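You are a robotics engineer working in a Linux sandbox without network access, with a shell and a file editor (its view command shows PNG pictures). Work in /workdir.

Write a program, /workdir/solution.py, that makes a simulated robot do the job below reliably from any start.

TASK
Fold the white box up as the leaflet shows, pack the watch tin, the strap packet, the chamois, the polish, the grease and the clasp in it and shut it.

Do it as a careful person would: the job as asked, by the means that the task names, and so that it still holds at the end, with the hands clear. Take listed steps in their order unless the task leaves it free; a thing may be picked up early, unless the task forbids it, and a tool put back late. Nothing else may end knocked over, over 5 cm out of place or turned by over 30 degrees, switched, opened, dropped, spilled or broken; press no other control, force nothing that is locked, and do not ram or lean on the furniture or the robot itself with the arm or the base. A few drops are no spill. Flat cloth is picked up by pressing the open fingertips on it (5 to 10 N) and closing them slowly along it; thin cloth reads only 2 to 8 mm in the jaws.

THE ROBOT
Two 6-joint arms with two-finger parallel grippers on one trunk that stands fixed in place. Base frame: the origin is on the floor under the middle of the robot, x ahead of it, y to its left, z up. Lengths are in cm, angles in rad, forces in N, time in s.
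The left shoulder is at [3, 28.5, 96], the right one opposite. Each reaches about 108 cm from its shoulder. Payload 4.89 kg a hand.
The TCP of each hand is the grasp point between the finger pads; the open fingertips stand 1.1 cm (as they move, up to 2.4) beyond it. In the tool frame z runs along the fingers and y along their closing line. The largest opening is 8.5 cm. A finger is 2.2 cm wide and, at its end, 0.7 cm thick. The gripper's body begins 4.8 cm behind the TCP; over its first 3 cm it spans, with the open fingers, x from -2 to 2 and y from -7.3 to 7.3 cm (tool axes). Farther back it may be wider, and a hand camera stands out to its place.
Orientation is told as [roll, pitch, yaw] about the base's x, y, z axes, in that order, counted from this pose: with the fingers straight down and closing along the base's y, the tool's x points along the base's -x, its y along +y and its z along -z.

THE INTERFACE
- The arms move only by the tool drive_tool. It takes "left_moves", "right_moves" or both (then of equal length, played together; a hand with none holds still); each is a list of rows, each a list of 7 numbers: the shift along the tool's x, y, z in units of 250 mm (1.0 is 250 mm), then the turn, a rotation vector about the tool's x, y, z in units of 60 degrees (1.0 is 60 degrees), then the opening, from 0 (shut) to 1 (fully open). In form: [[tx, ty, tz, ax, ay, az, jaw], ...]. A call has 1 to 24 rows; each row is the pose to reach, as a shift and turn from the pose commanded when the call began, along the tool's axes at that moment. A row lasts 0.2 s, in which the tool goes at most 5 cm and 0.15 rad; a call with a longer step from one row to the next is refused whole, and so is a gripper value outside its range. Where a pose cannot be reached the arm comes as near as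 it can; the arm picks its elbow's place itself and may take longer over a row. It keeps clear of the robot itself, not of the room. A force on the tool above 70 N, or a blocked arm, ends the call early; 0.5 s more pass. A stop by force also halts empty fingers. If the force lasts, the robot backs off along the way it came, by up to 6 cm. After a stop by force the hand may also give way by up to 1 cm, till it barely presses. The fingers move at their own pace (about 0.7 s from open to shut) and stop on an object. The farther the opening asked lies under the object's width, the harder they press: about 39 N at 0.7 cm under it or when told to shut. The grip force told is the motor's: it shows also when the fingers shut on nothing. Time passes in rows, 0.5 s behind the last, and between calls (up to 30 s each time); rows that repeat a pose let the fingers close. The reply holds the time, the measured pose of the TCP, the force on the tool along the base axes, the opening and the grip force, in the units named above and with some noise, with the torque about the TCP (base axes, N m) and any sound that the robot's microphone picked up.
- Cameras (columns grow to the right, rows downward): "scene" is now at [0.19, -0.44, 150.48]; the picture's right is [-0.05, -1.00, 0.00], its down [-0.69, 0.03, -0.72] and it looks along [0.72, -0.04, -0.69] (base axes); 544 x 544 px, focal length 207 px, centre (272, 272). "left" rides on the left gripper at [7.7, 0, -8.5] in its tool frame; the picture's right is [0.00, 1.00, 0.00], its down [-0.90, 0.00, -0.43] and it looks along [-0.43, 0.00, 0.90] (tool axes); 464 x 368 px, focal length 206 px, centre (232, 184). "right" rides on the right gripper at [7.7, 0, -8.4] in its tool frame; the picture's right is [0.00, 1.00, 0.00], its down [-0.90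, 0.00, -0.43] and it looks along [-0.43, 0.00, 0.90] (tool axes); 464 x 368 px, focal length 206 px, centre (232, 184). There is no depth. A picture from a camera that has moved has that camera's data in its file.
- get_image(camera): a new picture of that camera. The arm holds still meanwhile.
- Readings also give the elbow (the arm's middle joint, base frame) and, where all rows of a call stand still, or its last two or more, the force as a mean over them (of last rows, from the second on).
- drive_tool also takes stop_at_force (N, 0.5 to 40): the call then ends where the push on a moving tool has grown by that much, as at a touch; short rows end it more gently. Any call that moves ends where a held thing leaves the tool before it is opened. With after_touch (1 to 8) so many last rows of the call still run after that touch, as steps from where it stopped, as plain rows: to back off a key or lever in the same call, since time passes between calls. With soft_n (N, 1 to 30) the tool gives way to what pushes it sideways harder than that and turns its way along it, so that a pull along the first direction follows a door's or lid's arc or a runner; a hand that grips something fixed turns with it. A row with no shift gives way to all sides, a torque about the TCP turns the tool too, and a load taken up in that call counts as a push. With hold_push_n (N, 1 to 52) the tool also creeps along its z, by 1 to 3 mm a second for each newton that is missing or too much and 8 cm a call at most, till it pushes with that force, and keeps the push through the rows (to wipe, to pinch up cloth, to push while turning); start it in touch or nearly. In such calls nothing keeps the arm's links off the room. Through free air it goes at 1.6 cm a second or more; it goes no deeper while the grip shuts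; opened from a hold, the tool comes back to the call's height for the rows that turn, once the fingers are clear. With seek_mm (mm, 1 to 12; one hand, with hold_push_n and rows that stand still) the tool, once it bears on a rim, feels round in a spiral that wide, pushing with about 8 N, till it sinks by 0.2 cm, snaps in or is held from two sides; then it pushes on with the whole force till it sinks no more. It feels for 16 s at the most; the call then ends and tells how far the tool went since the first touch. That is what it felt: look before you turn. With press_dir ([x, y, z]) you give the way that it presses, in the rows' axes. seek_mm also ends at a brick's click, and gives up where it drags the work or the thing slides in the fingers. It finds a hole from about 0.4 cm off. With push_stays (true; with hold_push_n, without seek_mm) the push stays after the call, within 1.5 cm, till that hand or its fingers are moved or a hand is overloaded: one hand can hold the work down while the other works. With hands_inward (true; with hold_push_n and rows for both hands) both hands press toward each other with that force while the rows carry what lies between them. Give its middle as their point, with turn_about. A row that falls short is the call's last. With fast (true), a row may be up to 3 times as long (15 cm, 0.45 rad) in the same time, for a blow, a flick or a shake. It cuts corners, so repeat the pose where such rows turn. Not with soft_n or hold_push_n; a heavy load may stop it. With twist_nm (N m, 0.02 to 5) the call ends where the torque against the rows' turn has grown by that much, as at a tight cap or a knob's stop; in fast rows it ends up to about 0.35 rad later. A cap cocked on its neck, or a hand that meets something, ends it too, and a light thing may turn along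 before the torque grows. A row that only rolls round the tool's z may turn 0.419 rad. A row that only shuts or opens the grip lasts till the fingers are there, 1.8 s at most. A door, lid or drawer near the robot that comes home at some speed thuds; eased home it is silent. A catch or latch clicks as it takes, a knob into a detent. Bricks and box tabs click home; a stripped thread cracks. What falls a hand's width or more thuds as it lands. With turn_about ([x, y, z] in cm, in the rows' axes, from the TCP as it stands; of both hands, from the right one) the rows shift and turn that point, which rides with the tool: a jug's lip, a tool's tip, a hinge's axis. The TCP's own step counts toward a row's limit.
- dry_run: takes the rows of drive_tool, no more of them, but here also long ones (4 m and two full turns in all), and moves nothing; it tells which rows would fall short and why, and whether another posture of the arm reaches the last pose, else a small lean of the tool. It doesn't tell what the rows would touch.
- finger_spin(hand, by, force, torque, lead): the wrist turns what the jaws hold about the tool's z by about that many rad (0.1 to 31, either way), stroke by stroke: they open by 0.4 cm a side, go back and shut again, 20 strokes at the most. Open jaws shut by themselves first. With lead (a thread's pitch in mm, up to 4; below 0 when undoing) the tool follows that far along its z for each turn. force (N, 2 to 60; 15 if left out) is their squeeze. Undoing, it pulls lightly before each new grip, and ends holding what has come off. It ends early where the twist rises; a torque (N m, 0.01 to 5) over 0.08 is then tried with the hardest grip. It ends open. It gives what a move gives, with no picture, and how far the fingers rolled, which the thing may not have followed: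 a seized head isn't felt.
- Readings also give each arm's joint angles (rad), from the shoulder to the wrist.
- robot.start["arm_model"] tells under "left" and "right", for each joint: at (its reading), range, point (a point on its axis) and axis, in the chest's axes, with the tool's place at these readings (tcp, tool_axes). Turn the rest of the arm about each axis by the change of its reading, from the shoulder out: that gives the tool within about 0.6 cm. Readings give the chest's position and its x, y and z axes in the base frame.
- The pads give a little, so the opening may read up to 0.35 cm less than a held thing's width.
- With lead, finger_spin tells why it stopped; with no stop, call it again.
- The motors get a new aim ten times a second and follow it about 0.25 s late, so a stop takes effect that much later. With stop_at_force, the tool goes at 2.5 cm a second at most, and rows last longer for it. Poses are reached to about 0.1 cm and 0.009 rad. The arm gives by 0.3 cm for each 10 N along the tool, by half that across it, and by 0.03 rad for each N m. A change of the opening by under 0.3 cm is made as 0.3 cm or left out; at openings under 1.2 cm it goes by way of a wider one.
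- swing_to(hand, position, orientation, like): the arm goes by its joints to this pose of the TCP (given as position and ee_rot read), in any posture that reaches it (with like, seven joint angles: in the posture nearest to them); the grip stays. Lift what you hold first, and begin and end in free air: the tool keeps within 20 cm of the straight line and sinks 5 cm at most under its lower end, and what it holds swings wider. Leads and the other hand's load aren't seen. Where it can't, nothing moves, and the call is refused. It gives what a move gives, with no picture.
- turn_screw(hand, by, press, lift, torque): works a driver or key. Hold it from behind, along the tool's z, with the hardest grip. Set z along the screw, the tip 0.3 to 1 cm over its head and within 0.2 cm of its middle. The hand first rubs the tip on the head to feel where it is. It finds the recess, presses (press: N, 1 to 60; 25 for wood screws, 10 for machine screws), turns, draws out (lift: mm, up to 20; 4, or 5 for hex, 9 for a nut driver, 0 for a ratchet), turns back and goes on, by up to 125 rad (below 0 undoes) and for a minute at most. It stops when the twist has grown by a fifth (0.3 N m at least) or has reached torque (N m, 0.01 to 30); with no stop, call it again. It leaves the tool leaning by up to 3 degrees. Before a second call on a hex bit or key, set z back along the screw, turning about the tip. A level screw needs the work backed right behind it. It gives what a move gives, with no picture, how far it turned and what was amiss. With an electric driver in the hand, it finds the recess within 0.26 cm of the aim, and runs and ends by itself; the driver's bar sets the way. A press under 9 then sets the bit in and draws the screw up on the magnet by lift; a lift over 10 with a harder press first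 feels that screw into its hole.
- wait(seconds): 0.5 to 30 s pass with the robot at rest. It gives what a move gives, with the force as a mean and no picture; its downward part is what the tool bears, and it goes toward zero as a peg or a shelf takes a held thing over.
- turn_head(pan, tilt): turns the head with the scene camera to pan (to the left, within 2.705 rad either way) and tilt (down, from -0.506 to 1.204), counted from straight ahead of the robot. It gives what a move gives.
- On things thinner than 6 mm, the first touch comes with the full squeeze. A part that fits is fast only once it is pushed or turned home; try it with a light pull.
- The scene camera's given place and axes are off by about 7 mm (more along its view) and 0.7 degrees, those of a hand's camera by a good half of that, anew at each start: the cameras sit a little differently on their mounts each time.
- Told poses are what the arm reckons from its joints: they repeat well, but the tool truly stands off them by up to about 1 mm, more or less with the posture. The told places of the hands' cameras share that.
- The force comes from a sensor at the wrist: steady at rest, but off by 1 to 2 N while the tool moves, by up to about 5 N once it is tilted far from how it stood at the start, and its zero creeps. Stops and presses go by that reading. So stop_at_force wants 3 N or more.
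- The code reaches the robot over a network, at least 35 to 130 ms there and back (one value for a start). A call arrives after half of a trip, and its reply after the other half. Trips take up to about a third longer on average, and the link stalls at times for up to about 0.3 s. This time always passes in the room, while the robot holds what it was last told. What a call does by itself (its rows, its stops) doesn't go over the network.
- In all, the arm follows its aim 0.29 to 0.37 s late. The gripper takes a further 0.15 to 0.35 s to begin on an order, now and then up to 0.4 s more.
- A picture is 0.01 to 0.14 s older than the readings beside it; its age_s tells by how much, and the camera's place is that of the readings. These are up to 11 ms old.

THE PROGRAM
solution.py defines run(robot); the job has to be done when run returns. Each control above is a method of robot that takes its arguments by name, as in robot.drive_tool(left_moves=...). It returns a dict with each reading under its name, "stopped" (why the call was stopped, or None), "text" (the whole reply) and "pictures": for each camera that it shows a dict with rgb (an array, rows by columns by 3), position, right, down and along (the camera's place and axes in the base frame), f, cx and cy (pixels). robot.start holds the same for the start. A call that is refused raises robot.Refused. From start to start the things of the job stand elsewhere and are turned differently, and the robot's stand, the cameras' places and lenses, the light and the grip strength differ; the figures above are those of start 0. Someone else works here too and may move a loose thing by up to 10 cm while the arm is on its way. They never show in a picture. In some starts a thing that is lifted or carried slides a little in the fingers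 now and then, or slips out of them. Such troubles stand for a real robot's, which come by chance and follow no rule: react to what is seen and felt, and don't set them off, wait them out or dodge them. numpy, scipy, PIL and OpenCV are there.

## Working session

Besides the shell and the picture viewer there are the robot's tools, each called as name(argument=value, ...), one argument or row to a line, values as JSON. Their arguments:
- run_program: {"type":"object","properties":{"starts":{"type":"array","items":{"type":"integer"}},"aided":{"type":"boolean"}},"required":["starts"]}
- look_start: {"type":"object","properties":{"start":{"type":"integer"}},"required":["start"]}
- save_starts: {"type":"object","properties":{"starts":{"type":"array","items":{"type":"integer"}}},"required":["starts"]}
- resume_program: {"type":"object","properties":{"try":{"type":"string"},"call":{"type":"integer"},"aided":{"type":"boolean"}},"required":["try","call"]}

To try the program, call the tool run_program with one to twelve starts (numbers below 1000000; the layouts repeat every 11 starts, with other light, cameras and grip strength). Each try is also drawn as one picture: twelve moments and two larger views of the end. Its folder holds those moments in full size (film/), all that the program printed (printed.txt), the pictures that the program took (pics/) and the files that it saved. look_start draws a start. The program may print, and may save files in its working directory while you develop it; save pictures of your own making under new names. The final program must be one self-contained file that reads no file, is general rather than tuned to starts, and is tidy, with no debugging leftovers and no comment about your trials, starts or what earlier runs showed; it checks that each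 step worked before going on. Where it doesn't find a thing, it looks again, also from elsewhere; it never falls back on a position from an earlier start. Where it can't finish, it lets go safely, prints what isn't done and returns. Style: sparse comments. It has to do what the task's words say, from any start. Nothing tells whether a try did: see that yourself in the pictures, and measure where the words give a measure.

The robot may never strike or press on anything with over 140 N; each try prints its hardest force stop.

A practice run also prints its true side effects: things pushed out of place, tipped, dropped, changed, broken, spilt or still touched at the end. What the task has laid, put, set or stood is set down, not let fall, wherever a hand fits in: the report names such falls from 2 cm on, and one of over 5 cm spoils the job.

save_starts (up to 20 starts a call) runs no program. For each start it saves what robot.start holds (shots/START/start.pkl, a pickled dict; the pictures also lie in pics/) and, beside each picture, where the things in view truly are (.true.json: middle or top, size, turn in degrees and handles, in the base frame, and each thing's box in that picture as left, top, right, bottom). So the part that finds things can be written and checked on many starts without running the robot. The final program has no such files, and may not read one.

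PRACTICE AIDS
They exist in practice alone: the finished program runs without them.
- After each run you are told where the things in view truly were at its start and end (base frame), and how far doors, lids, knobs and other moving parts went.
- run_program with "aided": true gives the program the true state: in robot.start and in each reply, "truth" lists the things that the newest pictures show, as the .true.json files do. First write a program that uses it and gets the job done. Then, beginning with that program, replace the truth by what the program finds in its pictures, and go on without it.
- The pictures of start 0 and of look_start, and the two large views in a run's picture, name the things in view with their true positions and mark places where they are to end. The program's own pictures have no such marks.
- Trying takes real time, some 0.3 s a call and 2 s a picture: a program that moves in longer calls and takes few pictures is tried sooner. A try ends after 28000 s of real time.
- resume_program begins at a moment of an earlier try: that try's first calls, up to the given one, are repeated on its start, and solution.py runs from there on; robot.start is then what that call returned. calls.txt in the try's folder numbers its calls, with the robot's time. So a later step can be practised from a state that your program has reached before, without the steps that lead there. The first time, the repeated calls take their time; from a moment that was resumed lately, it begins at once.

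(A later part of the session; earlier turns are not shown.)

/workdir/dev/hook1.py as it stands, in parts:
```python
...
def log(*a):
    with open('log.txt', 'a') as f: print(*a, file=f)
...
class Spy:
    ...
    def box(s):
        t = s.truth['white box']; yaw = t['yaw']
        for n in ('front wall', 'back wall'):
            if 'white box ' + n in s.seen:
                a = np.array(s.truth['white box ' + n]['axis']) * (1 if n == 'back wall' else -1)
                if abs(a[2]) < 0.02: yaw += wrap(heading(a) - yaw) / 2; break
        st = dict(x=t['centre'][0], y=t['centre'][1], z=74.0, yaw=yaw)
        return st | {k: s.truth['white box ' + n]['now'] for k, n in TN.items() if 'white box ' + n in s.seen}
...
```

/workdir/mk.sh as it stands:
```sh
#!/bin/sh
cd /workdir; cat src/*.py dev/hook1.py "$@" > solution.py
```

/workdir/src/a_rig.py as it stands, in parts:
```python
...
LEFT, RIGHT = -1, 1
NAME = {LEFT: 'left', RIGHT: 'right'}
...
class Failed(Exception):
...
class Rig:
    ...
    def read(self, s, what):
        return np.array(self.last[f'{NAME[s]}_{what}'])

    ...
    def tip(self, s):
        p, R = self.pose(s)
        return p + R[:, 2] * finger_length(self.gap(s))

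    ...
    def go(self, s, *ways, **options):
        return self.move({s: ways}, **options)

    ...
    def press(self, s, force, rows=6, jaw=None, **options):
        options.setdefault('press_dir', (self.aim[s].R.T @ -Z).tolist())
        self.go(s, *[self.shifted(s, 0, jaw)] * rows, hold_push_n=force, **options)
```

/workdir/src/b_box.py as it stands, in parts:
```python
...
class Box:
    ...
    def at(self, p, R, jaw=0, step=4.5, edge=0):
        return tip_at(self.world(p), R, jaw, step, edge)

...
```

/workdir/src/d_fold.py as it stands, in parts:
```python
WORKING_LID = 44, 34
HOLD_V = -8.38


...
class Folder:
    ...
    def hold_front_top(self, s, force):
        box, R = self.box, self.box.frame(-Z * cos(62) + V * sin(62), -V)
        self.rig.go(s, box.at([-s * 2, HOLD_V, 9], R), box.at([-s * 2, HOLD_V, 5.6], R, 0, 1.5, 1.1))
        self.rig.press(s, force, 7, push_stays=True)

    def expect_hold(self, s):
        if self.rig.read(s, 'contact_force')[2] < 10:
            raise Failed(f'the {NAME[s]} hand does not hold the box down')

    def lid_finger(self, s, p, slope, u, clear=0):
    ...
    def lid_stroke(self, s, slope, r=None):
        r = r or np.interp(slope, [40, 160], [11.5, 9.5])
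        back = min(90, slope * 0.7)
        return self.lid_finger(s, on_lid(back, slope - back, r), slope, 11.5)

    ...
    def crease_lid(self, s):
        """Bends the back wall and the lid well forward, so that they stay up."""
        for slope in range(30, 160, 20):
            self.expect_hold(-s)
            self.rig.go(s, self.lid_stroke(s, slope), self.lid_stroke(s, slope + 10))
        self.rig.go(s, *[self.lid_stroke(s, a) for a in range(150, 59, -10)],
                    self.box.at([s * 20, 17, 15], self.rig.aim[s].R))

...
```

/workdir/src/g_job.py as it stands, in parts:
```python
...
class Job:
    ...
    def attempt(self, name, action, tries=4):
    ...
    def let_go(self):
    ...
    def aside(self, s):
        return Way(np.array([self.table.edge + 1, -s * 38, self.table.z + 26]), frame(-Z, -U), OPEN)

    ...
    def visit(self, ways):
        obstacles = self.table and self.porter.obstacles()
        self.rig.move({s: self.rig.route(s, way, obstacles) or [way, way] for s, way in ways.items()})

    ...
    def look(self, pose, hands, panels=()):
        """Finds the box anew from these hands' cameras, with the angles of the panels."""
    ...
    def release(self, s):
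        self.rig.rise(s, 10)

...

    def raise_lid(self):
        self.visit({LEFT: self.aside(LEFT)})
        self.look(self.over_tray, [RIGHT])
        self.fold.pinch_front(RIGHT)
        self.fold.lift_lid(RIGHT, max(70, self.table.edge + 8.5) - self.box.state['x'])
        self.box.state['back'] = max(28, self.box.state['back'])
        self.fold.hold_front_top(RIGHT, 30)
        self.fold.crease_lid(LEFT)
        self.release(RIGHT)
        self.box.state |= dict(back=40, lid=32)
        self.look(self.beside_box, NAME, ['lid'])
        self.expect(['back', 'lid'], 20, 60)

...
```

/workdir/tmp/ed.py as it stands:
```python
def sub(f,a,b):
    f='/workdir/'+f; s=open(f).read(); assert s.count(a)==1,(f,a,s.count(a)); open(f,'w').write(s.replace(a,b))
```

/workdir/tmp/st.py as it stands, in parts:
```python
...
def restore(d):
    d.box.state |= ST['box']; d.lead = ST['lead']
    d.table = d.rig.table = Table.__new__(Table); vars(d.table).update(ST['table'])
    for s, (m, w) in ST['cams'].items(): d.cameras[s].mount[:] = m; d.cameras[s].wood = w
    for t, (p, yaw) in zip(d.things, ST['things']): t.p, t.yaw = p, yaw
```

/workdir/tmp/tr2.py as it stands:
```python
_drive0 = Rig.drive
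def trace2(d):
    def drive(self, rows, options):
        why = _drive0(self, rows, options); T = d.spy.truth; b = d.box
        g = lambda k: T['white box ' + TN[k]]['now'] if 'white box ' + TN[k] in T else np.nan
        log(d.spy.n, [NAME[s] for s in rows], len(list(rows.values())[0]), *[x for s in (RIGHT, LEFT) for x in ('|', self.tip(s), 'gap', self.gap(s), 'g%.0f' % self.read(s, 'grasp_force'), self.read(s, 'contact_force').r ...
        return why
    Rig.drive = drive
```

```bash
cd /workdir; python3 - <<'E'
import re
for l in open('runs/066_start304/log.txt'):
    if '|' in l:
        a=l.split('|'); print(a[0][:14], a[1][:60], l[l.index('box'):].strip())
    else: print(l.strip())
E
```

```text
HOLD -8.38
1 ['right'] 16  [62.22  1.98 80.6 ] gap 0.0 g27 [ 1.  0. -0.] [ 0.17  0.08  box [69.9, -0.2, 74.1] -91.0 back nan lid -0
2 ['right'] 7   [62.23  1.95 80.01] gap 0.0 g26 [ 1. -2. 29.] [ 0.06 -0.41  box [69.9, -0.2, 74.1] -91.0 back nan lid -0
3 ['left'] 2   [62.22  1.95 80.01] gap 0.0 g27 [ 1. -2. 29.] [ 0.06 -0.44  box [69.9, -0.2, 74.2] -91.0 back nan lid 0
4 ['left'] 2   [62.22  1.96 80.01] gap 0.0 g27 [ 1. -2. 29.] [ 0.08 -0.46  box [69.9, -0.2, 74.2] -91.0 back nan lid 3
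5 ['left'] 2   [62.1   1.96 80.02] gap 0.0 g27 [-2. -3. 29.] [ 0.06 -0.38  box [69.9, -0.2, 74.4] -91.0 back nan lid 5
6 ['left'] 2   [62.1   1.96 80.02] gap 0.0 g27 [-2. -3. 29.] [ 0.06 -0.37  box [69.9, -0.2, 74.4] -91.0 back nan lid 6
7 ['left'] 2   [62.12  1.96 80.01] gap 0.0 g27 [-2. -2. 29.] [ 0.06 -0.43  box [69.9, -0.2, 74.4] -91.0 back nan lid 25
8 ['left'] 2   [62.2   1.97 80.03] gap 0.0 g27 [ 1. -2. 29.] [ 0.09 -0.5   box [69.9, -0.2, 74.2] -91.0 back nan lid 49
9 ['left'] 2   [62.21  1.97 80.03] gap 0.0 g27 [ 1. -2. 29.] [ 0.1  -0.49  box [69.9, -0.2, 74.2] -91.0 back nan lid 71
10 ['left'] 13  [62.2   1.99 80.03] gap 0.0 g27 [ 1. -1. 29.] [ 0.1  -0.47  box [69.9, -0.2, 74.2] -91.0 back nan lid 71
11 ['right'] 3  [62.53  2.04 88.67] gap 0.0 g27 [ 1.  0. -0.] [ 0.13  0.01  box [69.9, -0.2, 74.1] -91.0 back nan lid 71
12 ['left'] 7   [62.52  2.07 88.67] gap 0.0 g27 [ 1. -0. -1.] [ 0.16  0.    box [69.9, -0.2, 74.1] -91.0 back 36 lid 31
HOLD -8.7
13 ['right'] 4  [61.69  1.88 80.59] gap 0.0 g27 [1. 0. 1.] [ 0.12  0.18 -0. box [69.9, -0.2, 74.1] -91.0 back 36 lid 31
14 ['right'] 7  [61.68  1.89 79.86] gap 0.0 g27 [-2. -3. 31.] [ 0.05 -0.39  box [69.9, -0.2, 74.2] -91.0 back 36 lid 31
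15 ['left'] 2   [61.69  1.88 79.86] gap 0.0 g26 [-2. -3. 31.] [ 0.07 -0.36  box [69.9, -0.2, 74.2] -91.0 back 36 lid 31
16 ['left'] 2   [61.69  1.88 79.86] gap 0.0 g27 [-2. -3. 31.] [ 0.07 -0.39  box [69.9, -0.2, 74.2] -91.0 back 36 lid 31
17 ['left'] 2   [61.69  1.88 79.86] gap 0.0 g27 [-2. -3. 31.] [ 0.07 -0.42  box [69.9, -0.2, 74.2] -91.0 back 36 lid 34
18 ['left'] 2   [61.69  1.88 79.86] gap 0.0 g27 [-2. -3. 31.] [ 0.07 -0.4   box [69.9, -0.2, 74.2] -91.0 back 36 lid 40
19 ['left'] 2   [61.69  1.88 79.86] gap 0.0 g27 [-2. -3. 31.] [ 0.07 -0.39  box [69.9, -0.2, 74.2] -91.0 back 36 lid 46
20 ['left'] 2   [61.69  1.89 79.86] gap 0.0 g26 [-2. -3. 31.] [ 0.04 -0.39  box [69.9, -0.2, 74.2] -91.0 back 36 lid 58
21 ['left'] 2   [61.69  1.89 79.86] gap 0.0 g27 [-2. -3. 31.] [ 0.08 -0.4   box [69.9, -0.2, 74.1] -91.0 back 36 lid 72
22 ['left'] 13  [61.7   1.89 79.85] gap 0.0 g27 [-1. -4. 31.] [ 0.06 -0.36  box [69.9, -0.2, 74.2] -91.0 back 36 lid 72
23 ['right'] 3  [62.03  1.98 88.4 ] gap 0.0 g27 [ 1. -0. -1.] [ 0.17 -0.07  box [69.9, -0.2, 74.1] -91.0 back 36 lid 72
24 ['left'] 7   [62.01  2.02 88.45] gap 0.0 g27 [ 0.  0. -1.] [ 0.15 -0.08  box [69.9, -0.2, 74.1] -91.0 back 35 lid 32
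HOLD -8.85
25 ['right'] 4  [61.6   1.86 80.59] gap 0.0 g27 [1. 0. 0.] [ 0.15  0.14 -0. box [69.9, -0.2, 74.1] -91.0 back 35 lid 32
26 ['right'] 7  [61.59  1.87 76.76] gap 0.0 g27 [1. 0. 0.] [ 0.15  0.13 -0. box [70.9, -0.2, 74.1] -91.0 back 35 lid 32
FAILED the right hand does not hold the box down
27 ['left'] 1   [61.6   1.88 75.26] gap 0.0 g27 [ 1.  0. -0.] [ 0.14  0.05  box [70.9, -0.2, 74.1] -91.0 back 35 lid 32
28 ['left'] 2   [61.61  1.88 75.26] gap 0.0 g27 [ 0.  0. -0.] [ 0.13  0.05  box [70.9, -0.2, 74.1] -91.0 back 35 lid 32
29 ['left'] 2   [61.61  1.86 75.26] gap 0.0 g27 [1. 0. 0.] [ 0.15  0.07 -0. box [70.9, -0.2, 74.1] -91.0 back 35 lid 32
30 ['right'] 1  [61.63  1.86 75.25] gap 1.47 g0 [1. 0. 0.] [ 0.15  0.1  -0. box [70.9, -0.2, 74.1] -91.0 back 35 lid 32
31 ['right'] 2  [58.11  1.89 77.11] gap 1.47 g0 [ 2.  0. -1.] [ 0.15  0.02  box [70.9, -0.2, 74.1] -91.0 back 35 lid 32
32 ['right'] 2  [58.11  1.9  85.11] gap 1.47 g0 [ 1.  1. -1.] [ 0.1  -0.01  box [70.9, -0.2, 74.1] -91.0 back 35 lid 32
33 ['left'] 14  [58.09  1.92 85.12] gap 1.47 g0 [ 0.  1. -1.] [ 0.11 -0.05  box [70.9, -0.2, 74.1] -91.0 back 35 lid 32
34 ['right'] 1  [ 60.32 -37.99  99.02] gap 8.51 g0 [-0.  0.  1.] [-0.03 -0. box [70.9, -0.2, 74.1] -91.0 back 35 lid 32
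35 ['left'] 24  [ 60.33 -37.93  99.03] gap 8.51 g0 [-0.  0.  1.] [-0.08 -0. box [70.9, -0.2, 74.1] -91.0 back 35 lid 32
36 ['left'] 1   [ 60.33 -37.92  99.04] gap 8.51 g0 [-0.  0.  1.] [-0.02 -0. box [70.9, -0.2, 74.1] -91.0 back 35 lid 32
HOLD -8.1
37 ['right'] 1  [63.3   1.88 80.6 ] gap 0.0 g28 [ 0.  0. -0.] [ 0.12  0.02  box [70.9, -0.2, 74.1] -91.0 back 35 lid 32
38 ['right'] 7  [63.33  1.85 80.  ] gap 0.0 g27 [ 1. -2. 30.] [ 0.11 -0.41  box [70.9, -0.2, 74.1] -91.0 back 35 lid 32
39 ['left'] 2   [63.33  1.85 79.99] gap 0.0 g28 [ 1. -2. 29.] [ 0.12 -0.45  box [70.9, -0.2, 74.1] -91.0 back 35 lid 32
40 ['left'] 2   [63.33  1.86 79.99] gap 0.0 g27 [ 1. -2. 29.] [ 0.1  -0.43  box [70.9, -0.2, 74.2] -91.0 back 35 lid 32
41 ['left'] 2   [63.33  1.86 79.99] gap 0.0 g27 [ 1. -2. 29.] [ 0.1  -0.41  box [70.9, -0.2, 74.1] -91.0 back 35 lid 35
42 ['left'] 2   [63.33  1.86 79.99] gap 0.0 g26 [ 2. -2. 30.] [ 0.1  -0.38  box [70.9, -0.2, 74.2] -91.0 back 35 lid 41
43 ['left'] 2   [63.33  1.86 79.99] gap 0.0 g27 [ 2. -2. 30.] [ 0.1  -0.38  box [70.9, -0.2, 74.2] -91.0 back 35 lid 48
44 ['left'] 2   [63.33  1.85 79.99] gap 0.0 g27 [ 2. -2. 29.] [ 0.12 -0.38  box [70.9, -0.2, 74.1] -91.0 back 35 lid 59
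45 ['left'] 2   [63.33  1.85 79.99] gap 0.0 g27 [ 2. -2. 30.] [ 0.1  -0.41  box [70.9, -0.2, 74.2] -91.0 back 35 lid 71
46 ['left'] 13  [63.33  1.86 79.99] gap 0.0 g27 [ 1. -2. 29.] [ 0.09 -0.4   box [70.9, -0.2, 74.1] -91.0 back 35 lid 71
47 ['right'] 3  [63.64  1.97 88.53] gap 0.0 g27 [ 0.  0. -1.] [ 0.17  0.01  box [70.9, -0.2, 74.1] -91.0 back 35 lid 71
48 ['left'] 7   [63.66  1.99 88.56] gap 0.0 g27 [ 0.  0. -1.] [ 0.16  0.    box [70.9, -0.2, 74.1] -91.0 back 34 lid 34
HOLD -7.9
49 ['right'] 4  [63.51  1.86 80.57] gap 0.0 g28 [ 1.  0. -0.] [ 0.14  0.02  box [70.9, -0.2, 74.1] -91.0 back 34 lid 34
50 ['right'] 7  [63.59  1.89 79.89] gap 0.0 g27 [ 3. -1. 31.] [ 0.1  -0.39  box [70.9, -0.2, 74.2] -91.0 back 34 lid 34
51 ['left'] 2   [63.59  1.89 79.89] gap 0.0 g27 [ 3. -1. 31.] [ 0.09 -0.4   box [70.9, -0.2, 74.2] -91.0 back 34 lid 34
52 ['left'] 2   [63.58  1.89 79.89] gap 0.0 g27 [ 4. -2. 30.] [ 0.11 -0.4   box [70.9, -0.2, 74.2] -91.0 back 34 lid 34
53 ['left'] 2   [63.58  1.89 79.9 ] gap 0.0 g27 [ 2. -2. 29.] [ 0.08 -0.4   box [70.9, -0.2, 74.2] -91.0 back 34 lid 34
54 ['left'] 2   [63.58  1.89 79.9 ] gap 0.0 g27 [ 2. -1. 30.] [ 0.08 -0.36  box [70.9, -0.2, 74.2] -91.0 back 34 lid 41
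55 ['left'] 2   [63.57  1.89 79.9 ] gap 0.0 g27 [ 3. -2. 30.] [ 0.11 -0.39  box [70.9, -0.2, 74.2] -91.0 back 34 lid 48
56 ['left'] 2   [63.59  1.89 79.9 ] gap 0.0 g27 [ 3. -1. 31.] [ 0.08 -0.44  box [70.9, -0.2, 74.2] -91.0 back 34 lid 60
57 ['left'] 2   [63.59  1.89 79.9 ] gap 0.0 g28 [ 3. -1. 31.] [ 0.09 -0.44  box [70.9, -0.2, 74.2] -91.0 back 34 lid 71
58 ['left'] 13  [63.58  1.89 79.89] gap 0.0 g26 [ 4. -3. 31.] [ 0.09 -0.41  box [70.9, -0.2, 74.2] -91.0 back 34 lid 71
59 ['right'] 3  [63.85  1.94 88.47] gap 0.0 g28 [ 0.  1. -0.] [ 0.12  0.05  box [70.9, -0.2, 74.2] -91.0 back 34 lid 71
60 ['left'] 7   [63.83  1.94 88.51] gap 0.0 g28 [ 0.  0. -0.] [ 0.13  0.01  box [70.9, -0.2, 74.2] -91.0 back 35 lid 35
end 60 518.9 cpu 1
```

```bash
cd /workdir; python3 - <<'E'
import sys; sys.path.insert(0,'tmp')
from ed import sub
sub('src/d_fold.py','''        self.rig.go(s, box.at([-s * 2, HOLD_V, 9], R), box.at([-s * 2, HOLD_V, 5.6], R, 0, 1.5, 1.1))
        self.rig.press(s, force, 7, push_stays=True)
''','''        self.rig.go(s, box.at([-s * 2, -8.27, 9], R), *[box.at([-s * 2, -8.27, 5.6], R, 0, 1.5, 1.1)] * 4)
        self.rig.press(s, force, 7, push_stays=True)
        self.expect_hold(s)
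''')
sub('src/d_fold.py','HOLD_V = -8.38\n','')
sub('src/d_fold.py','''            self.expect_hold(-s)
            self.rig.go(s, self.lid_stroke(s, slope), self.lid_stroke(s, slope + 10))
''','''            self.rig.go(s, self.lid_stroke(s, slope), self.lid_stroke(s, slope + 10))
            self.expect_hold(-s)
''')
E
cat src/e_things.py src/f_porter.py
```

```text
class Table:
    """The table's top, as a rectangle square to the robot, and what stands tall on it."""

    def __init__(self, views, box):
        self.z = box.state['z']
        self.grid = grid = Grid((85, 0, self.z), 70, 0.5)
        card = cv2.dilate(grid.mask(box.solids()), disc(2))
        top = cv2.morphologyEx(np.uint8(grid.mean(views, lambda v: v.brown) > 0.5) | card, cv2.MORPH_OPEN, disc(4))
        parts = cv2.connectedComponents(top)[1]
        rows, columns = np.nonzero(parts == parts[tuple(np.int32(grid.px(box.origin))[::-1])])
        xs = np.array([np.percentile(columns[rows == k], (0, 100)) for k in np.unique(rows)])
        ys = np.array([np.percentile(rows[columns == k], (0, 100)) for k in np.unique(columns)])
        self.low = grid.corner + grid.cell * (np.array([np.median(xs[:, 0]), np.median(ys[:, 0])]) - 0.5)
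        self.high = grid.corner + grid.cell * np.array([np.percentile(xs[:, 1], 75), np.median(ys[:, 1])])
        self.edge = self.low[0]
        bare = np.max([grid.lay(view, view.brown) for view in views], axis=0) > 0.5
        covered = np.uint8(self.holds(grid.points, 1) & ~bare & (card == 0))
        self.tall = cv2.dilate(cv2.erode(covered, disc(8)), disc(12)) & covered
        foot = grid.points[self.tall > cv2.erode(self.tall, disc(1))][::2]
        self.obstacles = np.vstack([foot + Z * z for z in range(1, 32, 2)])

    def holds(self, points, margin=0):
        return ((points[..., :2] > self.low + margin) & (points[..., :2] < self.high - margin)).all(axis=-1)

    def open_at(self, points):
        return self.holds(points) & (sample(self.tall, self.grid.px(points)) == 0)

    def height_over(self, balls):
        x, _, z, radius = balls.T
        return np.min(np.hypot(np.maximum(0, self.edge - x), np.maximum(0, z - self.z)) - radius)


class Thing:
    """A packet or, if as long as wide, a round tin. p is the middle of its underside. In the box it
    gets the spot (u, v), with the jaws closing at the heading across. mishaps lists the headings of
    the grasps that went wrong."""

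    def __init__(self, name, size, spot, across, colour):
        self.name, self.spot, self.across, self.colour = name, np.array([*spot, CARD]), across, colour
        self.length, self.width, self.height = size
        self.round, self.p, self.yaw, self.mishaps = self.length == self.width, None, 0, []

    def rim(self, yaw, n=12):
        if self.round:
            return np.array([(cos(a), sin(a), 0) for a in np.arange(4 * n) * 90 / n]) * self.width / 2
        corners = np.array([(1, 1, 0), (-1, 1, 0), (-1, -1, 0), (1, -1, 0)]) * [self.length / 2, self.width / 2, 0]
        sides = zip(corners, np.roll(corners, -1, axis=0))
        return np.vstack([np.linspace(a, b, n, endpoint=False) for a, b in sides]) @ rot(Z * yaw).T

    def solid(self):
        return np.vstack([self.p + self.rim(self.yaw) + Z * z for z in (0, self.height)])

    def covers(self, p):
        along, across, _ = abs((p - self.p) @ rot(Z * self.yaw))
        return along < self.length / 2 - 0.2 and across < self.width / 2 - 0.2

    def holds(self):
        """The headings along which the jaws may close, the width that they hold and the opening that
        they need. A long packet taken askew turns into line."""
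        w = self.width
        if self.round:
            return [(a, w, w) for a in range(0, 360, 15) if all(abs(wrap(a - b, 180)) > 20 for b in self.mishaps[-2:])]
        holds = [(90, w, w), (0, self.length, self.length)]
        if self.length > OPEN - 2:
            holds = [(90 + skew, w, (w + 2.2 * abs(sin(skew))) / cos(skew)) for skew in (0, 30, -30, 45, -45)]
        return [(self.yaw + a + flip, width, span) for a, width, span in holds for flip in (0, 180)]

    def find(self, views, around, radius, allowed):
        """Looks for its colour and the edge of its top face. Returns how well they show."""
        cell, least = (0.1, 0.48) if len(views) == 1 else (0.25, 0.33)
        half = np.ceil(self.length / 2 + 2)
        level = around + Z * self.height
        ground, patch = Grid(level, radius + half, cell), Grid(level, half, cell)
        colour = ground.mean(views, self.colour)
        slope = np.gradient(cv2.GaussianBlur(ground.mean(views, lambda v: v.light), (0, 0), 0.8))
        edges = doubled(slope[1] + 1j * slope[0], 0.25 * cell)
        n = len(patch.points) // 2
        allowed, best = allowed(ground.points[n:-n, n:-n]), least
        for yaw in [0] if self.round else range(0, 180, 3):
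            top = level + self.rim(yaw)
            sides = views[0].on_plane(top - Z * self.height, level[2]) if len(views) == 1 else top
            body = patch.mask([np.vstack([top, sides])])
            ring = cv2.dilate(body, disc(1 / cell)) - body
            slope = np.gradient(cv2.GaussianBlur(np.float32(patch.mask([top])), (0, 0), 0.8))
            outline = doubled(slope[1] + 1j * slope[0], 0.3)
            score = cv2.matchTemplate(colour, np.float32(body / body.sum() - ring / ring.sum()), cv2.TM_CCORR)
            score += cv2.matchTemplate(edges, outline / norm(outline, axis=2).sum(), cv2.TM_CCORR) / 2
            _, top, _, at = cv2.minMaxLoc(cv2.GaussianBlur(score, (0, 0), 1) * allowed)
            if top > best:
                best, self.p, self.yaw = top, around + [*(np.multiply(at, cell) - radius), 0], yaw
        return best if best > least else 0


def doubled(slope, scale):
    """Slopes (as complex numbers) with their headings doubled, so that an edge's polarity drops out."""
    slope = slope ** 2 / (np.abs(slope) ** 2 + scale ** 2)
    return np.float32(np.dstack([slope.real, slope.imag]))


def things_to_pack():
    return [
        Thing('watch tin', (5.4, 5.4, 2.1), (5, -1.9), 90, View.lettered),
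        Thing('strap packet', (10, 2.8, 1.8), (-3.5, -1), 90,
              lambda v: ramp(v.red, 0.04, 0.09) * ramp(v.red, 0.35, 0.25)),
        Thing('chamois', (6.2, 3.6, 1.7), (-4.2, 4.1), 0,
              lambda v: ramp(v.yellow, 0.15, 0.35) * ramp(v.red, 0.15, 0.05)),
        Thing('polish', (3.8, 3.8, 1.7), (4.8, 3.4), 0, lambda v: ramp(v.red, 0.25, 0.45)),
        Thing('grease', (3.4, 3.4, 1.7), (-3.8, -4.8), 0,
              lambda v: ramp(v.red, -0.28, -0.45) * ramp(v.yellow, -0.2, -0.1)),
        Thing('clasp', (4, 2.6, 1.7), (0.2, 3.7), 90, lambda v: ramp(v.yellow, -0.38, -0.55))]


Plan = namedtuple('Plan', 's look grasp across width turn carry')


class Porter:
    """Picks things up and carries them low, so that one that slips does not fall far."""

    def __init__(self, rig, box, things):
        self.rig, self.box, self.things = rig, box, things

    def obstacles(self, but=None):
        card = self.box.locate(RIM_PANEL, RIM_POINT)
        middles = np.array([corners.mean(axis=0) for corners in self.box.solids()])[RIM_PANEL]
        card = np.vstack([middles + (card - middles) * f for f in (0.3, 0.65, 1)])
        others = [thing.solid() for thing in self.things if thing is not but and thing.p is not None]
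        return KDTree(np.vstack([self.rig.table.obstacles, card[card[:, 2] > self.box.state['z'] + 1], *others]))

    def grasps(self, thing, obstacles):
        """The grasps that an arm reaches and that have room, the upright and the roomy ones first."""
        rig, found = self.rig, []
        for s, (across, width, span), tilt in product(NAME, thing.holds(), (0, 10, -10, 20, -20, 35, 50)):
            side, low = rot(Z * across) @ V, 1.1 * sin(tilt)
            R = frame(side * sin(tilt) - Z * cos(tilt), side)
            way = tip_at(thing.p + Z * (0.3 + abs(low)) + side * 0.8 * low, R, width)
            stretch = norm(way.p - 24.2 * R[:, 2] - rig.arms[s].points[0]) + 0.085 * abs(tilt)
            for spare in (2.6, 1.2) if stretch < 91 else ():
                way = way._replace(jaw=min(OPEN, span + spare))
                room = clearance(hand_balls(way), obstacles)
                cost = abs(tilt) + 8 * (s * thing.p[1] > 0) - 6 * spare - 8 * min(room, 1.5)
                cost += 12 * (span - thing.width) + norm(turn_of(R @ rig.aim[s].R.T)) / 15
                if room > -0.45:
                    found.append((cost, s, way, across, width))
                    break
        return [grasp[1:] for grasp in sorted(found, key=lambda grasp: grasp[0])]

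    def plan(self, thing, goals):
        """goals(s, across, width) gives the stops and turns of the carries to choose from."""
        obstacles = self.obstacles(thing)
        for s, grasp, across, width in self.grasps(thing, obstacles)[:40]:
            carries = [(turn, self.carry(thing, grasp, width, stops, turn, obstacles))
                       for stops, turn in goals(s, across, width)]
            carries = [(turn, ways) for turn, ways in carries if clearance(hand_balls(ways[-1]), obstacles) > -0.3]
            route = carries and self.rig.route(s, grasp._replace(p=grasp.p - 11 * grasp.R[:, 2]), obstacles, [grasp])
            for turn, carry in carries if route else ():
                if not self.rig.hindrance({s: [*route, grasp, *carry]}, 1, obstacles):
                    return Plan(s, route, grasp, across, width, turn, carry)
        return None

    def carry(self, thing, grasp, width, stops, turn, obstacles):
        """The waypoints that take the thing through the stops. Its first leg goes round other things."""
        start, end, table = *stops[:2], self.rig.table

        def risk(via):
            shadow = np.vstack([np.linspace(start, via, 8), np.linspace(via, end, 8)]) * [1, 1, 0] + Z * (table.z + 1)
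            near = np.maximum(0, thing.width / 2 + 3 - obstacles.query(shadow)[0])
            return near.sum() + norm(via - start) + 100 * (not table.holds(via, 5))

        via = min(((start + end) / 2 + f * np.cross(Z, end - start) for f in (0, 0.2, -0.2, 0.4, -0.4)), key=risk)
        turns = [rot(Z * turn * min(1, k / 2)) for k in range(len(stops) + 1)]
        return [Way(p + Q @ (grasp.p - thing.p), Q @ grasp.R, width, 3)
                for p, Q in zip([start, via, *stops[1:]], turns)]

    def to_spots(self, thing, spots):
        def goals(s, across, width):
            base = self.rig.arms[s].points[0]
            near = [p for p in spots if norm((p - base)[:2]) < 84]
            for p, height in product(near[:40:8], (3, 7)):
                yield [thing.p + Z * height, p + Z * height, p], wrap(heading(p - base) - heading(thing.p - base))
        return goals

    def to_box(self, thing):
        def goals(s, across, width):
            box, side = self.box, np.sign(self.box.local(thing.p)[0])
            spot = box.world(thing.spot)
            low = [thing.p + Z * 3, box.world([side * 25, -1, 3]), box.world([side * 19, -1, 6.3])]
            high = [thing.p + Z * 6]
            turn = wrap(box.state['yaw'] + thing.across - across, 180)
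            for stops, by in product((low, high), (0, -180 * np.sign(turn), 180 * np.sign(turn))):
                if width == thing.width:
                    yield [*stops, spot + Z * 6, spot], turn + by
        return goals

    def take(self, thing, plan):
        rig, s = self.rig, plan.s
        rig.go(s, plan.grasp._replace(p=plan.grasp.p - 4 * plan.grasp.R[:, 2], step=3))
        if not rig.go(s, plan.grasp._replace(step=0.5), stop_at_force=6):
            raise Failed(f'a finger met something on its way to the {thing.name}')
        for jaw in np.arange(plan.width - 0.3, 0.9, -0.35):
            if rig.read(s, 'grasp_force') < 13:
                rig.grip(s, jaw)
        if not self.holding(s):
            raise Failed(f'the jaws missed the {thing.name}')

    def holding(self, s):
        return self.rig.read(s, 'grasp_force') > 2

    def set_down(self, s, floor, width):
        """Lowers what the hand holds till it stands, at the latest when the TCP is at the height floor."""
        rig = self.rig
        if self.holding(s):
            drop = rig.aim[s].p[2] - floor
            rig.go(s, rig.shifted(s, -Z * max(0, drop - 1.4), step=0.5), rig.shifted(s, -Z * drop, step=0.15),
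                   stop_at_force=4)
        rig.grip(s, min(OPEN, max(rig.gap(s), width) + 1.1))
```

```bash
cd /workdir; python3 - <<'E'
import sys; sys.path.insert(0,'tmp')
from ed import sub
sub('src/g_job.py','''    def raise_lid(self):
        self.visit({LEFT: self.aside(LEFT)})
''','''    def raise_lid(self):
        if self.box.state['back']:
            self.look(self.beside_box, NAME, ['lid'])
        self.visit({LEFT: self.aside(LEFT)})
''')
E
cat > dev/m_lid2.py <<'E'
def main(d):
    restore(d); trace2(d); d.box.state['x']=70.45; d.box.state['y']=-0.08; d.box.state['back']=28
    d.rig.aim[LEFT] = d.rig.aim[LEFT]._replace(jaw=0)
    try:
        d.fold.hold_front_top(RIGHT, 30); d.fold.crease_lid(LEFT); d.release(RIGHT)
    except Failed as e:
        log('FAILED', e); d.let_go()
    d.attempt('lid', d.raise_lid, 2)
    d.attempt('flap', d.bend_flap, 2)
E
./mk.sh dev/d1.py tmp/st.py tmp/tr2.py dev/m_lid2.py; python3 -c "import solution"
```

```text
(no output)
```

resume_program(
  try="061_start304",
  call=204,
  aided=true,
)

```text
start 304: the program ran to its end; ended at 524 s after 55 calls; force stops 0; side effects: none; picture: runs/067_start304/film.png
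truly, at the start (base frame, cm): white box middle [80.0, -16.5, 74.1], turned 20.0 degrees; watch tin middle [69.3, -40.9, 75.1], turned 115.0 degrees; white box inside top [79.9, -16.4, 74.3], turned 20.0 degrees; strap packet middle [89.1, -53.3, 74.9], turned 77.0 degrees; chamois middle [86.5, 20.1, 74.8], turned 157.0 degrees; polish middle [94.5, -39.4, 74.9], turned 37.0 degrees; grease middle [94.9, 4.8, 74.9], turned -38.0 degrees; clasp middle [84.6, 27.1, 74.8], turned -130.0 degrees; white box left front ear middle [72.0, -31.4, 74.1], turned to -0.0 degrees (shut 90.0, open 0.0); white box left side middle [68.2, -20.8, 74.1], turned to 0.0 degrees (shut 90.0, open 0.0); white box inner wall middle [85.6, -32.1, 74.1], turned to -0.0 degrees (shut 90.0, open 0.0); white box wall top middle [84.7, -29.6, 74.1], turned to -0.0 degrees (shut 90.0, open 0.0); white box left back ear middle [64.5, -10.4, 74.1], turned to 0.0 degrees (shut 90.0, open 0.0)
truly, at the end (base frame, cm): white box middle [70.0, -4.6, 74.1], turned -92.0 degrees; watch tin middle [69.3, -45.0, 75.1], turned 111.0 degrees; white box inside top [70.2, -4.6, 74.3], turned -92.0 degrees; strap packet middle [89.1, -53.3, 74.9], turned 77.0 degrees; chamois middle [74.2, 26.5, 74.8], turned 159.0 degrees; polish middle [94.5, -39.4, 74.9], turned 37.0 degrees; grease middle [89.5, 34.0, 74.9], turned -21.0 degrees; clasp middle [84.6, 27.1, 74.8], turned -130.0 degrees; white box left lid wing middle [86.3, 6.4, 84.8], turned to 1.5 degrees (shut 90.0, open 0.0); white box right lid wing middle [85.6, -16.7, 84.8], turned to 0.2 degrees (shut 90.0, open 0.0); white box right side middle [69.7, -14.8, 76.6], turned to 89.8 degrees (shut 90.0, open 0.0); white box left side middle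 [70.4, 5.5, 76.6], turned to 91.4 degrees (shut 90.0, open 0.0); white box lid flap middle [88.0, -5.2, 93.5], turned to 58.2 degrees (shut 90.0, open 0.0); white box right back ear middle [78.1, -12.3, 76.6], turned to 89.3 degrees (shut 90.0, open 0.0); white box left back ear middle [78.6, 2.5, 76.5], turned to 90.0 degrees (shut 90.0, open 0.0); white box lid middle [85.8, -5.1, 84.5], turned to 30.4 degrees (shut 90.0, open 0.0)
truly, parts that move: white box left front ear turns from 90 (shut) to 0 (open) degrees: -0 at the start, -0 to -0 on the way, -0 at the end; white box left side turns from 90 (shut) to 0 (open) degrees: 0 at the start, 0 to 91.6 on the way, 91.4 at the end; white box inner wall turns from 90 (shut) to 0 (open) degrees: -0 at the start, -0 to 89.3 on the way, 86.5 at the end; white box wall top turns from 90 (shut) to 0 (open) degrees: -0 at the start, -0 to 95 on the way, 92.7 at the end; white box left back ear turns from 90 (shut) to 0 (open) degrees: 0 at the start, 0 to 90.1 on the way, 90 at the end; white box left lid wing turns from 90 (shut) to 0 (open) degrees: 3 at the start, 1.4 to 3.1 on the way, 1.5 at the end; white box front wall turns from 90 (shut) to 0 (open) degrees: 90.4 at the start, 89.4 to 90.5 on the way, 89.4 at the end; white box right side turns from 90 (shut) to 0 (open) degrees: 89.5 at the start, 89.5 to 89.8 on the way, 89.8 at the end
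```

```bash
cd /workdir; python3 - <<'E'
import re
for l in open('runs/067_start304/log.txt'):
    if '|' in l:
        a=l.split('|'); print(a[0][:14], a[1][:48], l[l.index('box'):].strip())
    else: print(l.strip())
E
```

```text
1 ['right'] 19  [62.8   2.01 80.56] gap 0.0 g27 [ 1.  0. -0.] [ box [69.9, -0.2, 74.1] -91.0 back nan lid -0
2 ['right'] 7   [62.99  2.04 79.72] gap 0.0 g27 [ 4.  1. 30.] [ box [69.9, -0.2, 74.2] -91.0 back nan lid -0
3 ['left'] 2   [62.89  2.01 79.63] gap 0.0 g27 [ 3. -2. 28.] [ box [69.9, -0.2, 74.5] -91.0 back nan lid -0
4 ['left'] 2   [62.81  2.04 79.56] gap 0.0 g26 [ 2.  1. 29.] [ box [69.9, -0.2, 75.0] -91.0 back nan lid 2
5 ['left'] 2   [62.78  2.03 79.43] gap 0.0 g27 [ 2.  1. 27.] [ box [69.8, -0.2, 75.4] -91.0 back nan lid 3
6 ['left'] 2   [62.82  2.04 79.37] gap 0.0 g27 [ 2.  1. 29.] [ box [69.8, -0.2, 75.5] -91.0 back nan lid 6
7 ['left'] 2   [62.63  2.1  77.4 ] gap 0.0 g27 [-4. -2. 14.] [ box [59.2, -4.3, 74.1] -88.0 back 26 lid 6
8 ['left'] 2   [62.61  2.02 77.24] gap 0.0 g27 [-3. -1. 11.] [ box [59.1, -4.3, 74.1] -89.0 back 26 lid 6
9 ['left'] 2   [62.61  2.03 77.22] gap 0.0 g27 [-3. -1. 10.] [ box [59.1, -4.2, 74.1] -89.0 back 26 lid 6
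10 ['left'] 13  [62.68  1.98 77.1 ] gap 0.0 g27 [-2. -1.  8.] [ box [58.7, -4.2, 74.1] -91.0 back 26 lid 6
11 ['right'] 3  [63.07  2.05 86.81] gap 0.0 g27 [ 0.  0. -1.] [ box [58.7, -4.2, 74.1] -92.0 back 28 lid 6
== lid call 11 t 431.5 cpu 0
12 ['left', 'r  [ 74.23 -22.54  99.62] gap 8.51 g0 [-0. -1.  0. box [58.7, -4.2, 74.1] -92.0 back 28 lid -2
look 14 beside_box q 0.86 58.4 -4.1 -91.6 lid=-3 back=29 err [-0.07 -0.28  0.  ] 0.3
15 ['left'] 7   [ 74.23 -22.52  99.62] gap 8.51 g0 [-1. -1.  0. box [58.7, -4.2, 74.1] -92.0 back 28 lid -2
16 ['right'] 5  [ 59.81 -13.98  97.25] gap 8.51 g0 [-0. -0.  1. box [58.7, -4.2, 74.1] -92.0 back 28 lid -2
look 17 over_tray q 0.63 58.4 -4.1 -91.6 err [-0.08 -0.31  0.  ] 0.3 top=87/95 inner=92/84
18 ['right'] 1  [50.09 -5.8  75.83] gap 3.01 g0 [ 0. -0.  1.] [ box [58.7, -4.2, 74.1] -92.0 back 28 lid -2
19 ['right'] 1  [50.08 -5.79 75.75] gap 0.96 g6 [-0.  0.  1.] [ box [58.5, -4.2, 74.2] -92.0 back 28 lid -2
20 ['right'] 1  [50.09 -5.8  75.76] gap 0.96 g36 [-0. -0.  1.]  box [58.5, -4.2, 74.2] -92.0 back 28 lid -2
21 ['left'] 13  [50.09 -5.79 75.76] gap 0.96 g37 [0. 1. 1.] [-0 box [58.5, -4.2, 74.2] -92.0 back 28 lid -2
22 ['right'] 3  [49.56 -5.81 76.25] gap 0.96 g36 [-0.  1. -1.]  box [58.1, -4.2, 76.8] -92.0 back 28 lid -2
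23 ['left'] 5   [49.55 -5.81 76.22] gap 0.96 g36 [ 0.  0. -0.]  box [58.1, -4.2, 76.8] -92.0 back 28 lid -2
24 ['right', '  [61.66 -6.17 76.27] gap 0.96 g36 [-2. -2.  1.]  box [70.1, -4.6, 74.8] -92.0 back 28 lid 6
25 ['right'] 1  [61.68 -6.2  75.85] gap 0.96 g36 [-1. -2.  2.]  box [70.1, -4.6, 74.5] -92.0 back 28 lid 6
26 ['left'] 9   [61.63 -6.21 75.79] gap 0.96 g37 [-0.  0.  1.]  box [70.0, -4.6, 74.2] -92.0 back 28 lid -0
27 ['right'] 1  [61.63 -6.22 75.87] gap 3.04 g0 [-1.  0.  0.] [ box [70.0, -4.6, 74.1] -92.0 back 28 lid -0
28 ['right'] 2  [61.63 -6.2  82.92] gap 3.04 g0 [-0.  0.  0.] [ box [70.0, -4.6, 74.1] -92.0 back 28 lid -0
29 ['right'] 1  [62.29 -2.21 80.54] gap 0.0 g27 [1. 1. 0.] [ 0. box [70.0, -4.6, 74.1] -92.0 back 28 lid -0
30 ['right'] 7  [62.25 -2.22 80.03] gap 0.0 g27 [ 1. -2. 29.] [ box [70.0, -4.6, 74.2] -92.0 back 28 lid -0
31 ['left'] 2   [62.24 -2.23 80.03] gap 0.0 g27 [ 1. -2. 29.] [ box [70.0, -4.6, 74.2] -92.0 back 28 lid -0
32 ['left'] 2   [62.25 -2.23 80.03] gap 0.0 g27 [ 0. -2. 30.] [ box [70.0, -4.6, 74.2] -92.0 back 28 lid 2
33 ['left'] 2   [62.24 -2.22 80.03] gap 0.0 g26 [ 0. -2. 29.] [ box [70.0, -4.6, 74.3] -92.0 back 28 lid 4
34 ['left'] 2   [62.26 -2.22 80.02] gap 0.0 g27 [-0. -2. 30.] [ box [70.0, -4.6, 74.3] -92.0 back 28 lid 6
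35 ['left'] 2   [62.23 -2.21 80.02] gap 0.0 g27 [ 0. -2. 30.] [ box [70.0, -4.6, 74.3] -92.0 back 28 lid 26
36 ['left'] 2   [62.28 -2.22 80.02] gap 0.0 g27 [ 2. -2. 30.] [ box [70.0, -4.6, 74.2] -92.0 back 28 lid 50
37 ['left'] 2   [62.28 -2.21 80.02] gap 0.0 g27 [ 1. -2. 29.] [ box [70.0, -4.6, 74.2] -92.0 back 28 lid 71
38 ['left'] 13  [62.27 -2.21 80.03] gap 0.0 g27 [ 1. -3. 29.] [ box [70.0, -4.6, 74.2] -92.0 back 28 lid 71
39 ['right'] 3  [62.56 -2.13 88.66] gap 0.0 g27 [ 1.  1. -1.] [ box [70.0, -4.6, 74.1] -92.0 back 28 lid 71
40 ['left', 'r  [ 73.5  -26.77  99.72] gap 8.48 g0 [-1. -0.  0. box [70.0, -4.6, 74.1] -92.0 back 28 lid 30
look 42 beside_box q 0.79 69.7 -4.6 -91.8 lid=30 back=39 err [-0.04 -0.35  0.  ] 0.2
== flap call 42 t 491.5 cpu 6
43 ['left', 'r  [ 73.08 -26.97  99.68] gap 8.48 g0 [-0. -0.  0. box [70.0, -4.6, 74.1] -92.0 back 28 lid 30
look 45 beside_box q 0.79 69.7 -4.6 -91.8 lid=30 back=39 err [-0.01 -0.34  0.  ] 0.2
46 ['right'] 1  [61.96 -2.43 80.56] gap 0.0 g30 [0. 0. 0.] [ 0. box [70.0, -4.6, 74.1] -92.0 back 38 lid 30
47 ['right'] 7  [61.91 -2.35 79.86] gap 0.0 g27 [-2. -1. 28.] [ box [70.0, -4.6, 74.2] -92.0 back 38 lid 30
48 ['left'] 17  [61.89 -2.35 79.87] gap 0.0 g26 [-2. -1. 31.] [ box [70.0, -4.6, 74.2] -92.0 back 38 lid 30
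49 ['left'] 7   [61.89 -2.35 79.87] gap 0.0 g27 [-2. -1. 31.] [ box [70.0, -4.6, 74.1] -92.0 back 38 lid 32
50 ['left'] 12  [61.89 -2.35 79.86] gap 0.0 g27 [-2. -2. 30.] [ box [70.0, -4.6, 74.1] -92.0 back 38 lid 32
51 ['left'] 18  [61.89 -2.34 79.86] gap 0.0 g27 [-2. -2. 31.] [ box [70.0, -4.6, 74.2] -92.0 back 38 lid 32
52 ['right'] 3  [62.25 -2.31 88.51] gap 0.0 g30 [ 1.  0. -1.] [ box [70.0, -4.6, 74.1] -92.0 back 38 lid 30
53 ['left', 'r  [ 73.14 -27.04  99.64] gap 8.51 g0 [-1. -0.  0. box [70.0, -4.6, 74.1] -92.0 back 38 lid 30
look 55 beside_box q 0.74 69.7 -4.6 -91.8 lid=30 flap=57 back=36 err [-0.03 -0.29  0.  ] 0.2
end 55 524.3 cpu 9
```

```bash
cd /workdir; python3 - <<'E'
import sys; sys.path.insert(0,'tmp')
from ed import sub
sub('src/d_fold.py','''        self.expect_hold(s)

    def expect_hold(self, s):
        if self.rig.read(s, 'contact_force')[2] < 10:
            raise Failed(f'the {NAME[s]} hand does not hold the box down')
''','''        if self.rig.read(s, 'contact_force')[2] < 10:
            raise Failed(f'the {NAME[s]} hand missed the front wall')
''')
sub('src/d_fold.py','''        for slope in range(30, 160, 20):
            self.rig.go(s, self.lid_stroke(s, slope), self.lid_stroke(s, slope + 10))
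            self.expect_hold(-s)
''','''        held = self.rig.tip(-s)[2]
        for slope in range(30, 160, 20):
            self.rig.go(s, self.lid_stroke(s, slope), self.lid_stroke(s, slope + 10))
            if self.rig.tip(-s)[2] < held - 0.15:
                raise Failed(f'the {NAME[-s]} hand slides off the front wall')
''')
E
sed -i "/d.attempt('flap'/d" dev/m_lid2.py
./mk.sh dev/d1.py tmp/st.py tmp/tr2.py dev/m_lid2.py; python3 -c "import solution"
```

```text
(no output)
```

resume_program(
  try="061_start304",
  call=204,
  aided=true,
)

```text
start 304: the program ran to its end; ended at 492 s after 43 calls; force stops 0; side effects: none; picture: runs/068_start304/film.png
truly, at the start (base frame, cm): white box middle [80.0, -16.5, 74.1], turned 20.0 degrees; watch tin middle [69.3, -40.9, 75.1], turned 115.0 degrees; white box inside top [79.9, -16.4, 74.3], turned 20.0 degrees; strap packet middle [89.1, -53.3, 74.9], turned 77.0 degrees; chamois middle [86.5, 20.1, 74.8], turned 157.0 degrees; polish middle [94.5, -39.4, 74.9], turned 37.0 degrees; grease middle [94.9, 4.8, 74.9], turned -38.0 degrees; clasp middle [84.6, 27.1, 74.8], turned -130.0 degrees; white box left front ear middle [72.0, -31.4, 74.1], turned to -0.0 degrees (shut 90.0, open 0.0); white box left side middle [68.2, -20.8, 74.1], turned to 0.0 degrees (shut 90.0, open 0.0); white box inner wall middle [85.6, -32.1, 74.1], turned to -0.0 degrees (shut 90.0, open 0.0); white box wall top middle [84.7, -29.6, 74.1], turned to -0.0 degrees (shut 90.0, open 0.0); white box left back ear middle [64.5, -10.4, 74.1], turned to 0.0 degrees (shut 90.0, open 0.0)
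truly, at the end (base frame, cm): white box middle [70.1, -0.1, 74.1], turned -92.0 degrees; watch tin middle [69.3, -45.0, 75.1], turned 111.0 degrees; white box inside top [70.3, -0.1, 74.3], turned -92.0 degrees; strap packet middle [89.1, -53.3, 74.9], turned 77.0 degrees; chamois middle [74.2, 26.5, 74.8], turned 159.0 degrees; polish middle [94.5, -39.4, 74.9], turned 37.0 degrees; grease middle [89.5, 34.0, 74.9], turned -21.0 degrees; clasp middle [84.6, 27.1, 74.8], turned -130.0 degrees; white box right lid wing middle [84.1, -12.2, 85.6], turned to 0.2 degrees (shut 90.0, open 0.0); white box left lid wing middle [85.0, 10.9, 85.6], turned to 1.5 degrees (shut 90.0, open 0.0); white box lid flap middle [87.2, -0.8, 95.0], turned to -0.0 degrees (shut 90.0, open 0.0); white box right side middle [69.7, -10.3, 76.6], turned to 89.8 degrees (shut 90.0, open 0.0); white box left side middle [70.5, 10.0, 76.6], turned to 91.5 degrees (shut 90.0, open 0.0); white box right back ear middle [78.1, -7.9, 76.6], turned to 89.3 degrees (shut 90.0, open 0.0); white box left back ear middle [78.7, 6.9, 76.5], turned to 90.0 degrees (shut 90.0, open 0.0); white box lid middle [84.5, -0.7, 85.3], turned to 31.1 degrees (shut 90.0, open 0.0)
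truly, parts that move: white box left front ear turns from 90 (shut) to 0 (open) degrees: -0 at the start, -0 to -0 on the way, -0 at the end; white box left side turns from 90 (shut) to 0 (open) degrees: 0 at the start, 0 to 91.6 on the way, 91.5 at the end; white box inner wall turns from 90 (shut) to 0 (open) degrees: -0 at the start, -0 to 89.3 on the way, 86.7 at the end; white box wall top turns from 90 (shut) to 0 (open) degrees: -0 at the start, -0 to 95 on the way, 92.4 at the end; white box left back ear turns from 90 (shut) to 0 (open) degrees: 0 at the start, 0 to 90.1 on the way, 90 at the end; white box left lid wing turns from 90 (shut) to 0 (open) degrees: 3 at the start, 0.8 to 3.1 on the way, 1.5 at the end; white box front wall turns from 90 (shut) to 0 (open) degrees: 90.4 at the start, 89.4 to 90.5 on the way, 89.4 at the end; white box right side turns from 90 (shut) to 0 (open) degrees: 89.5 at the start, 89.5 to 89.8 on the way, 89.8 at the end
```

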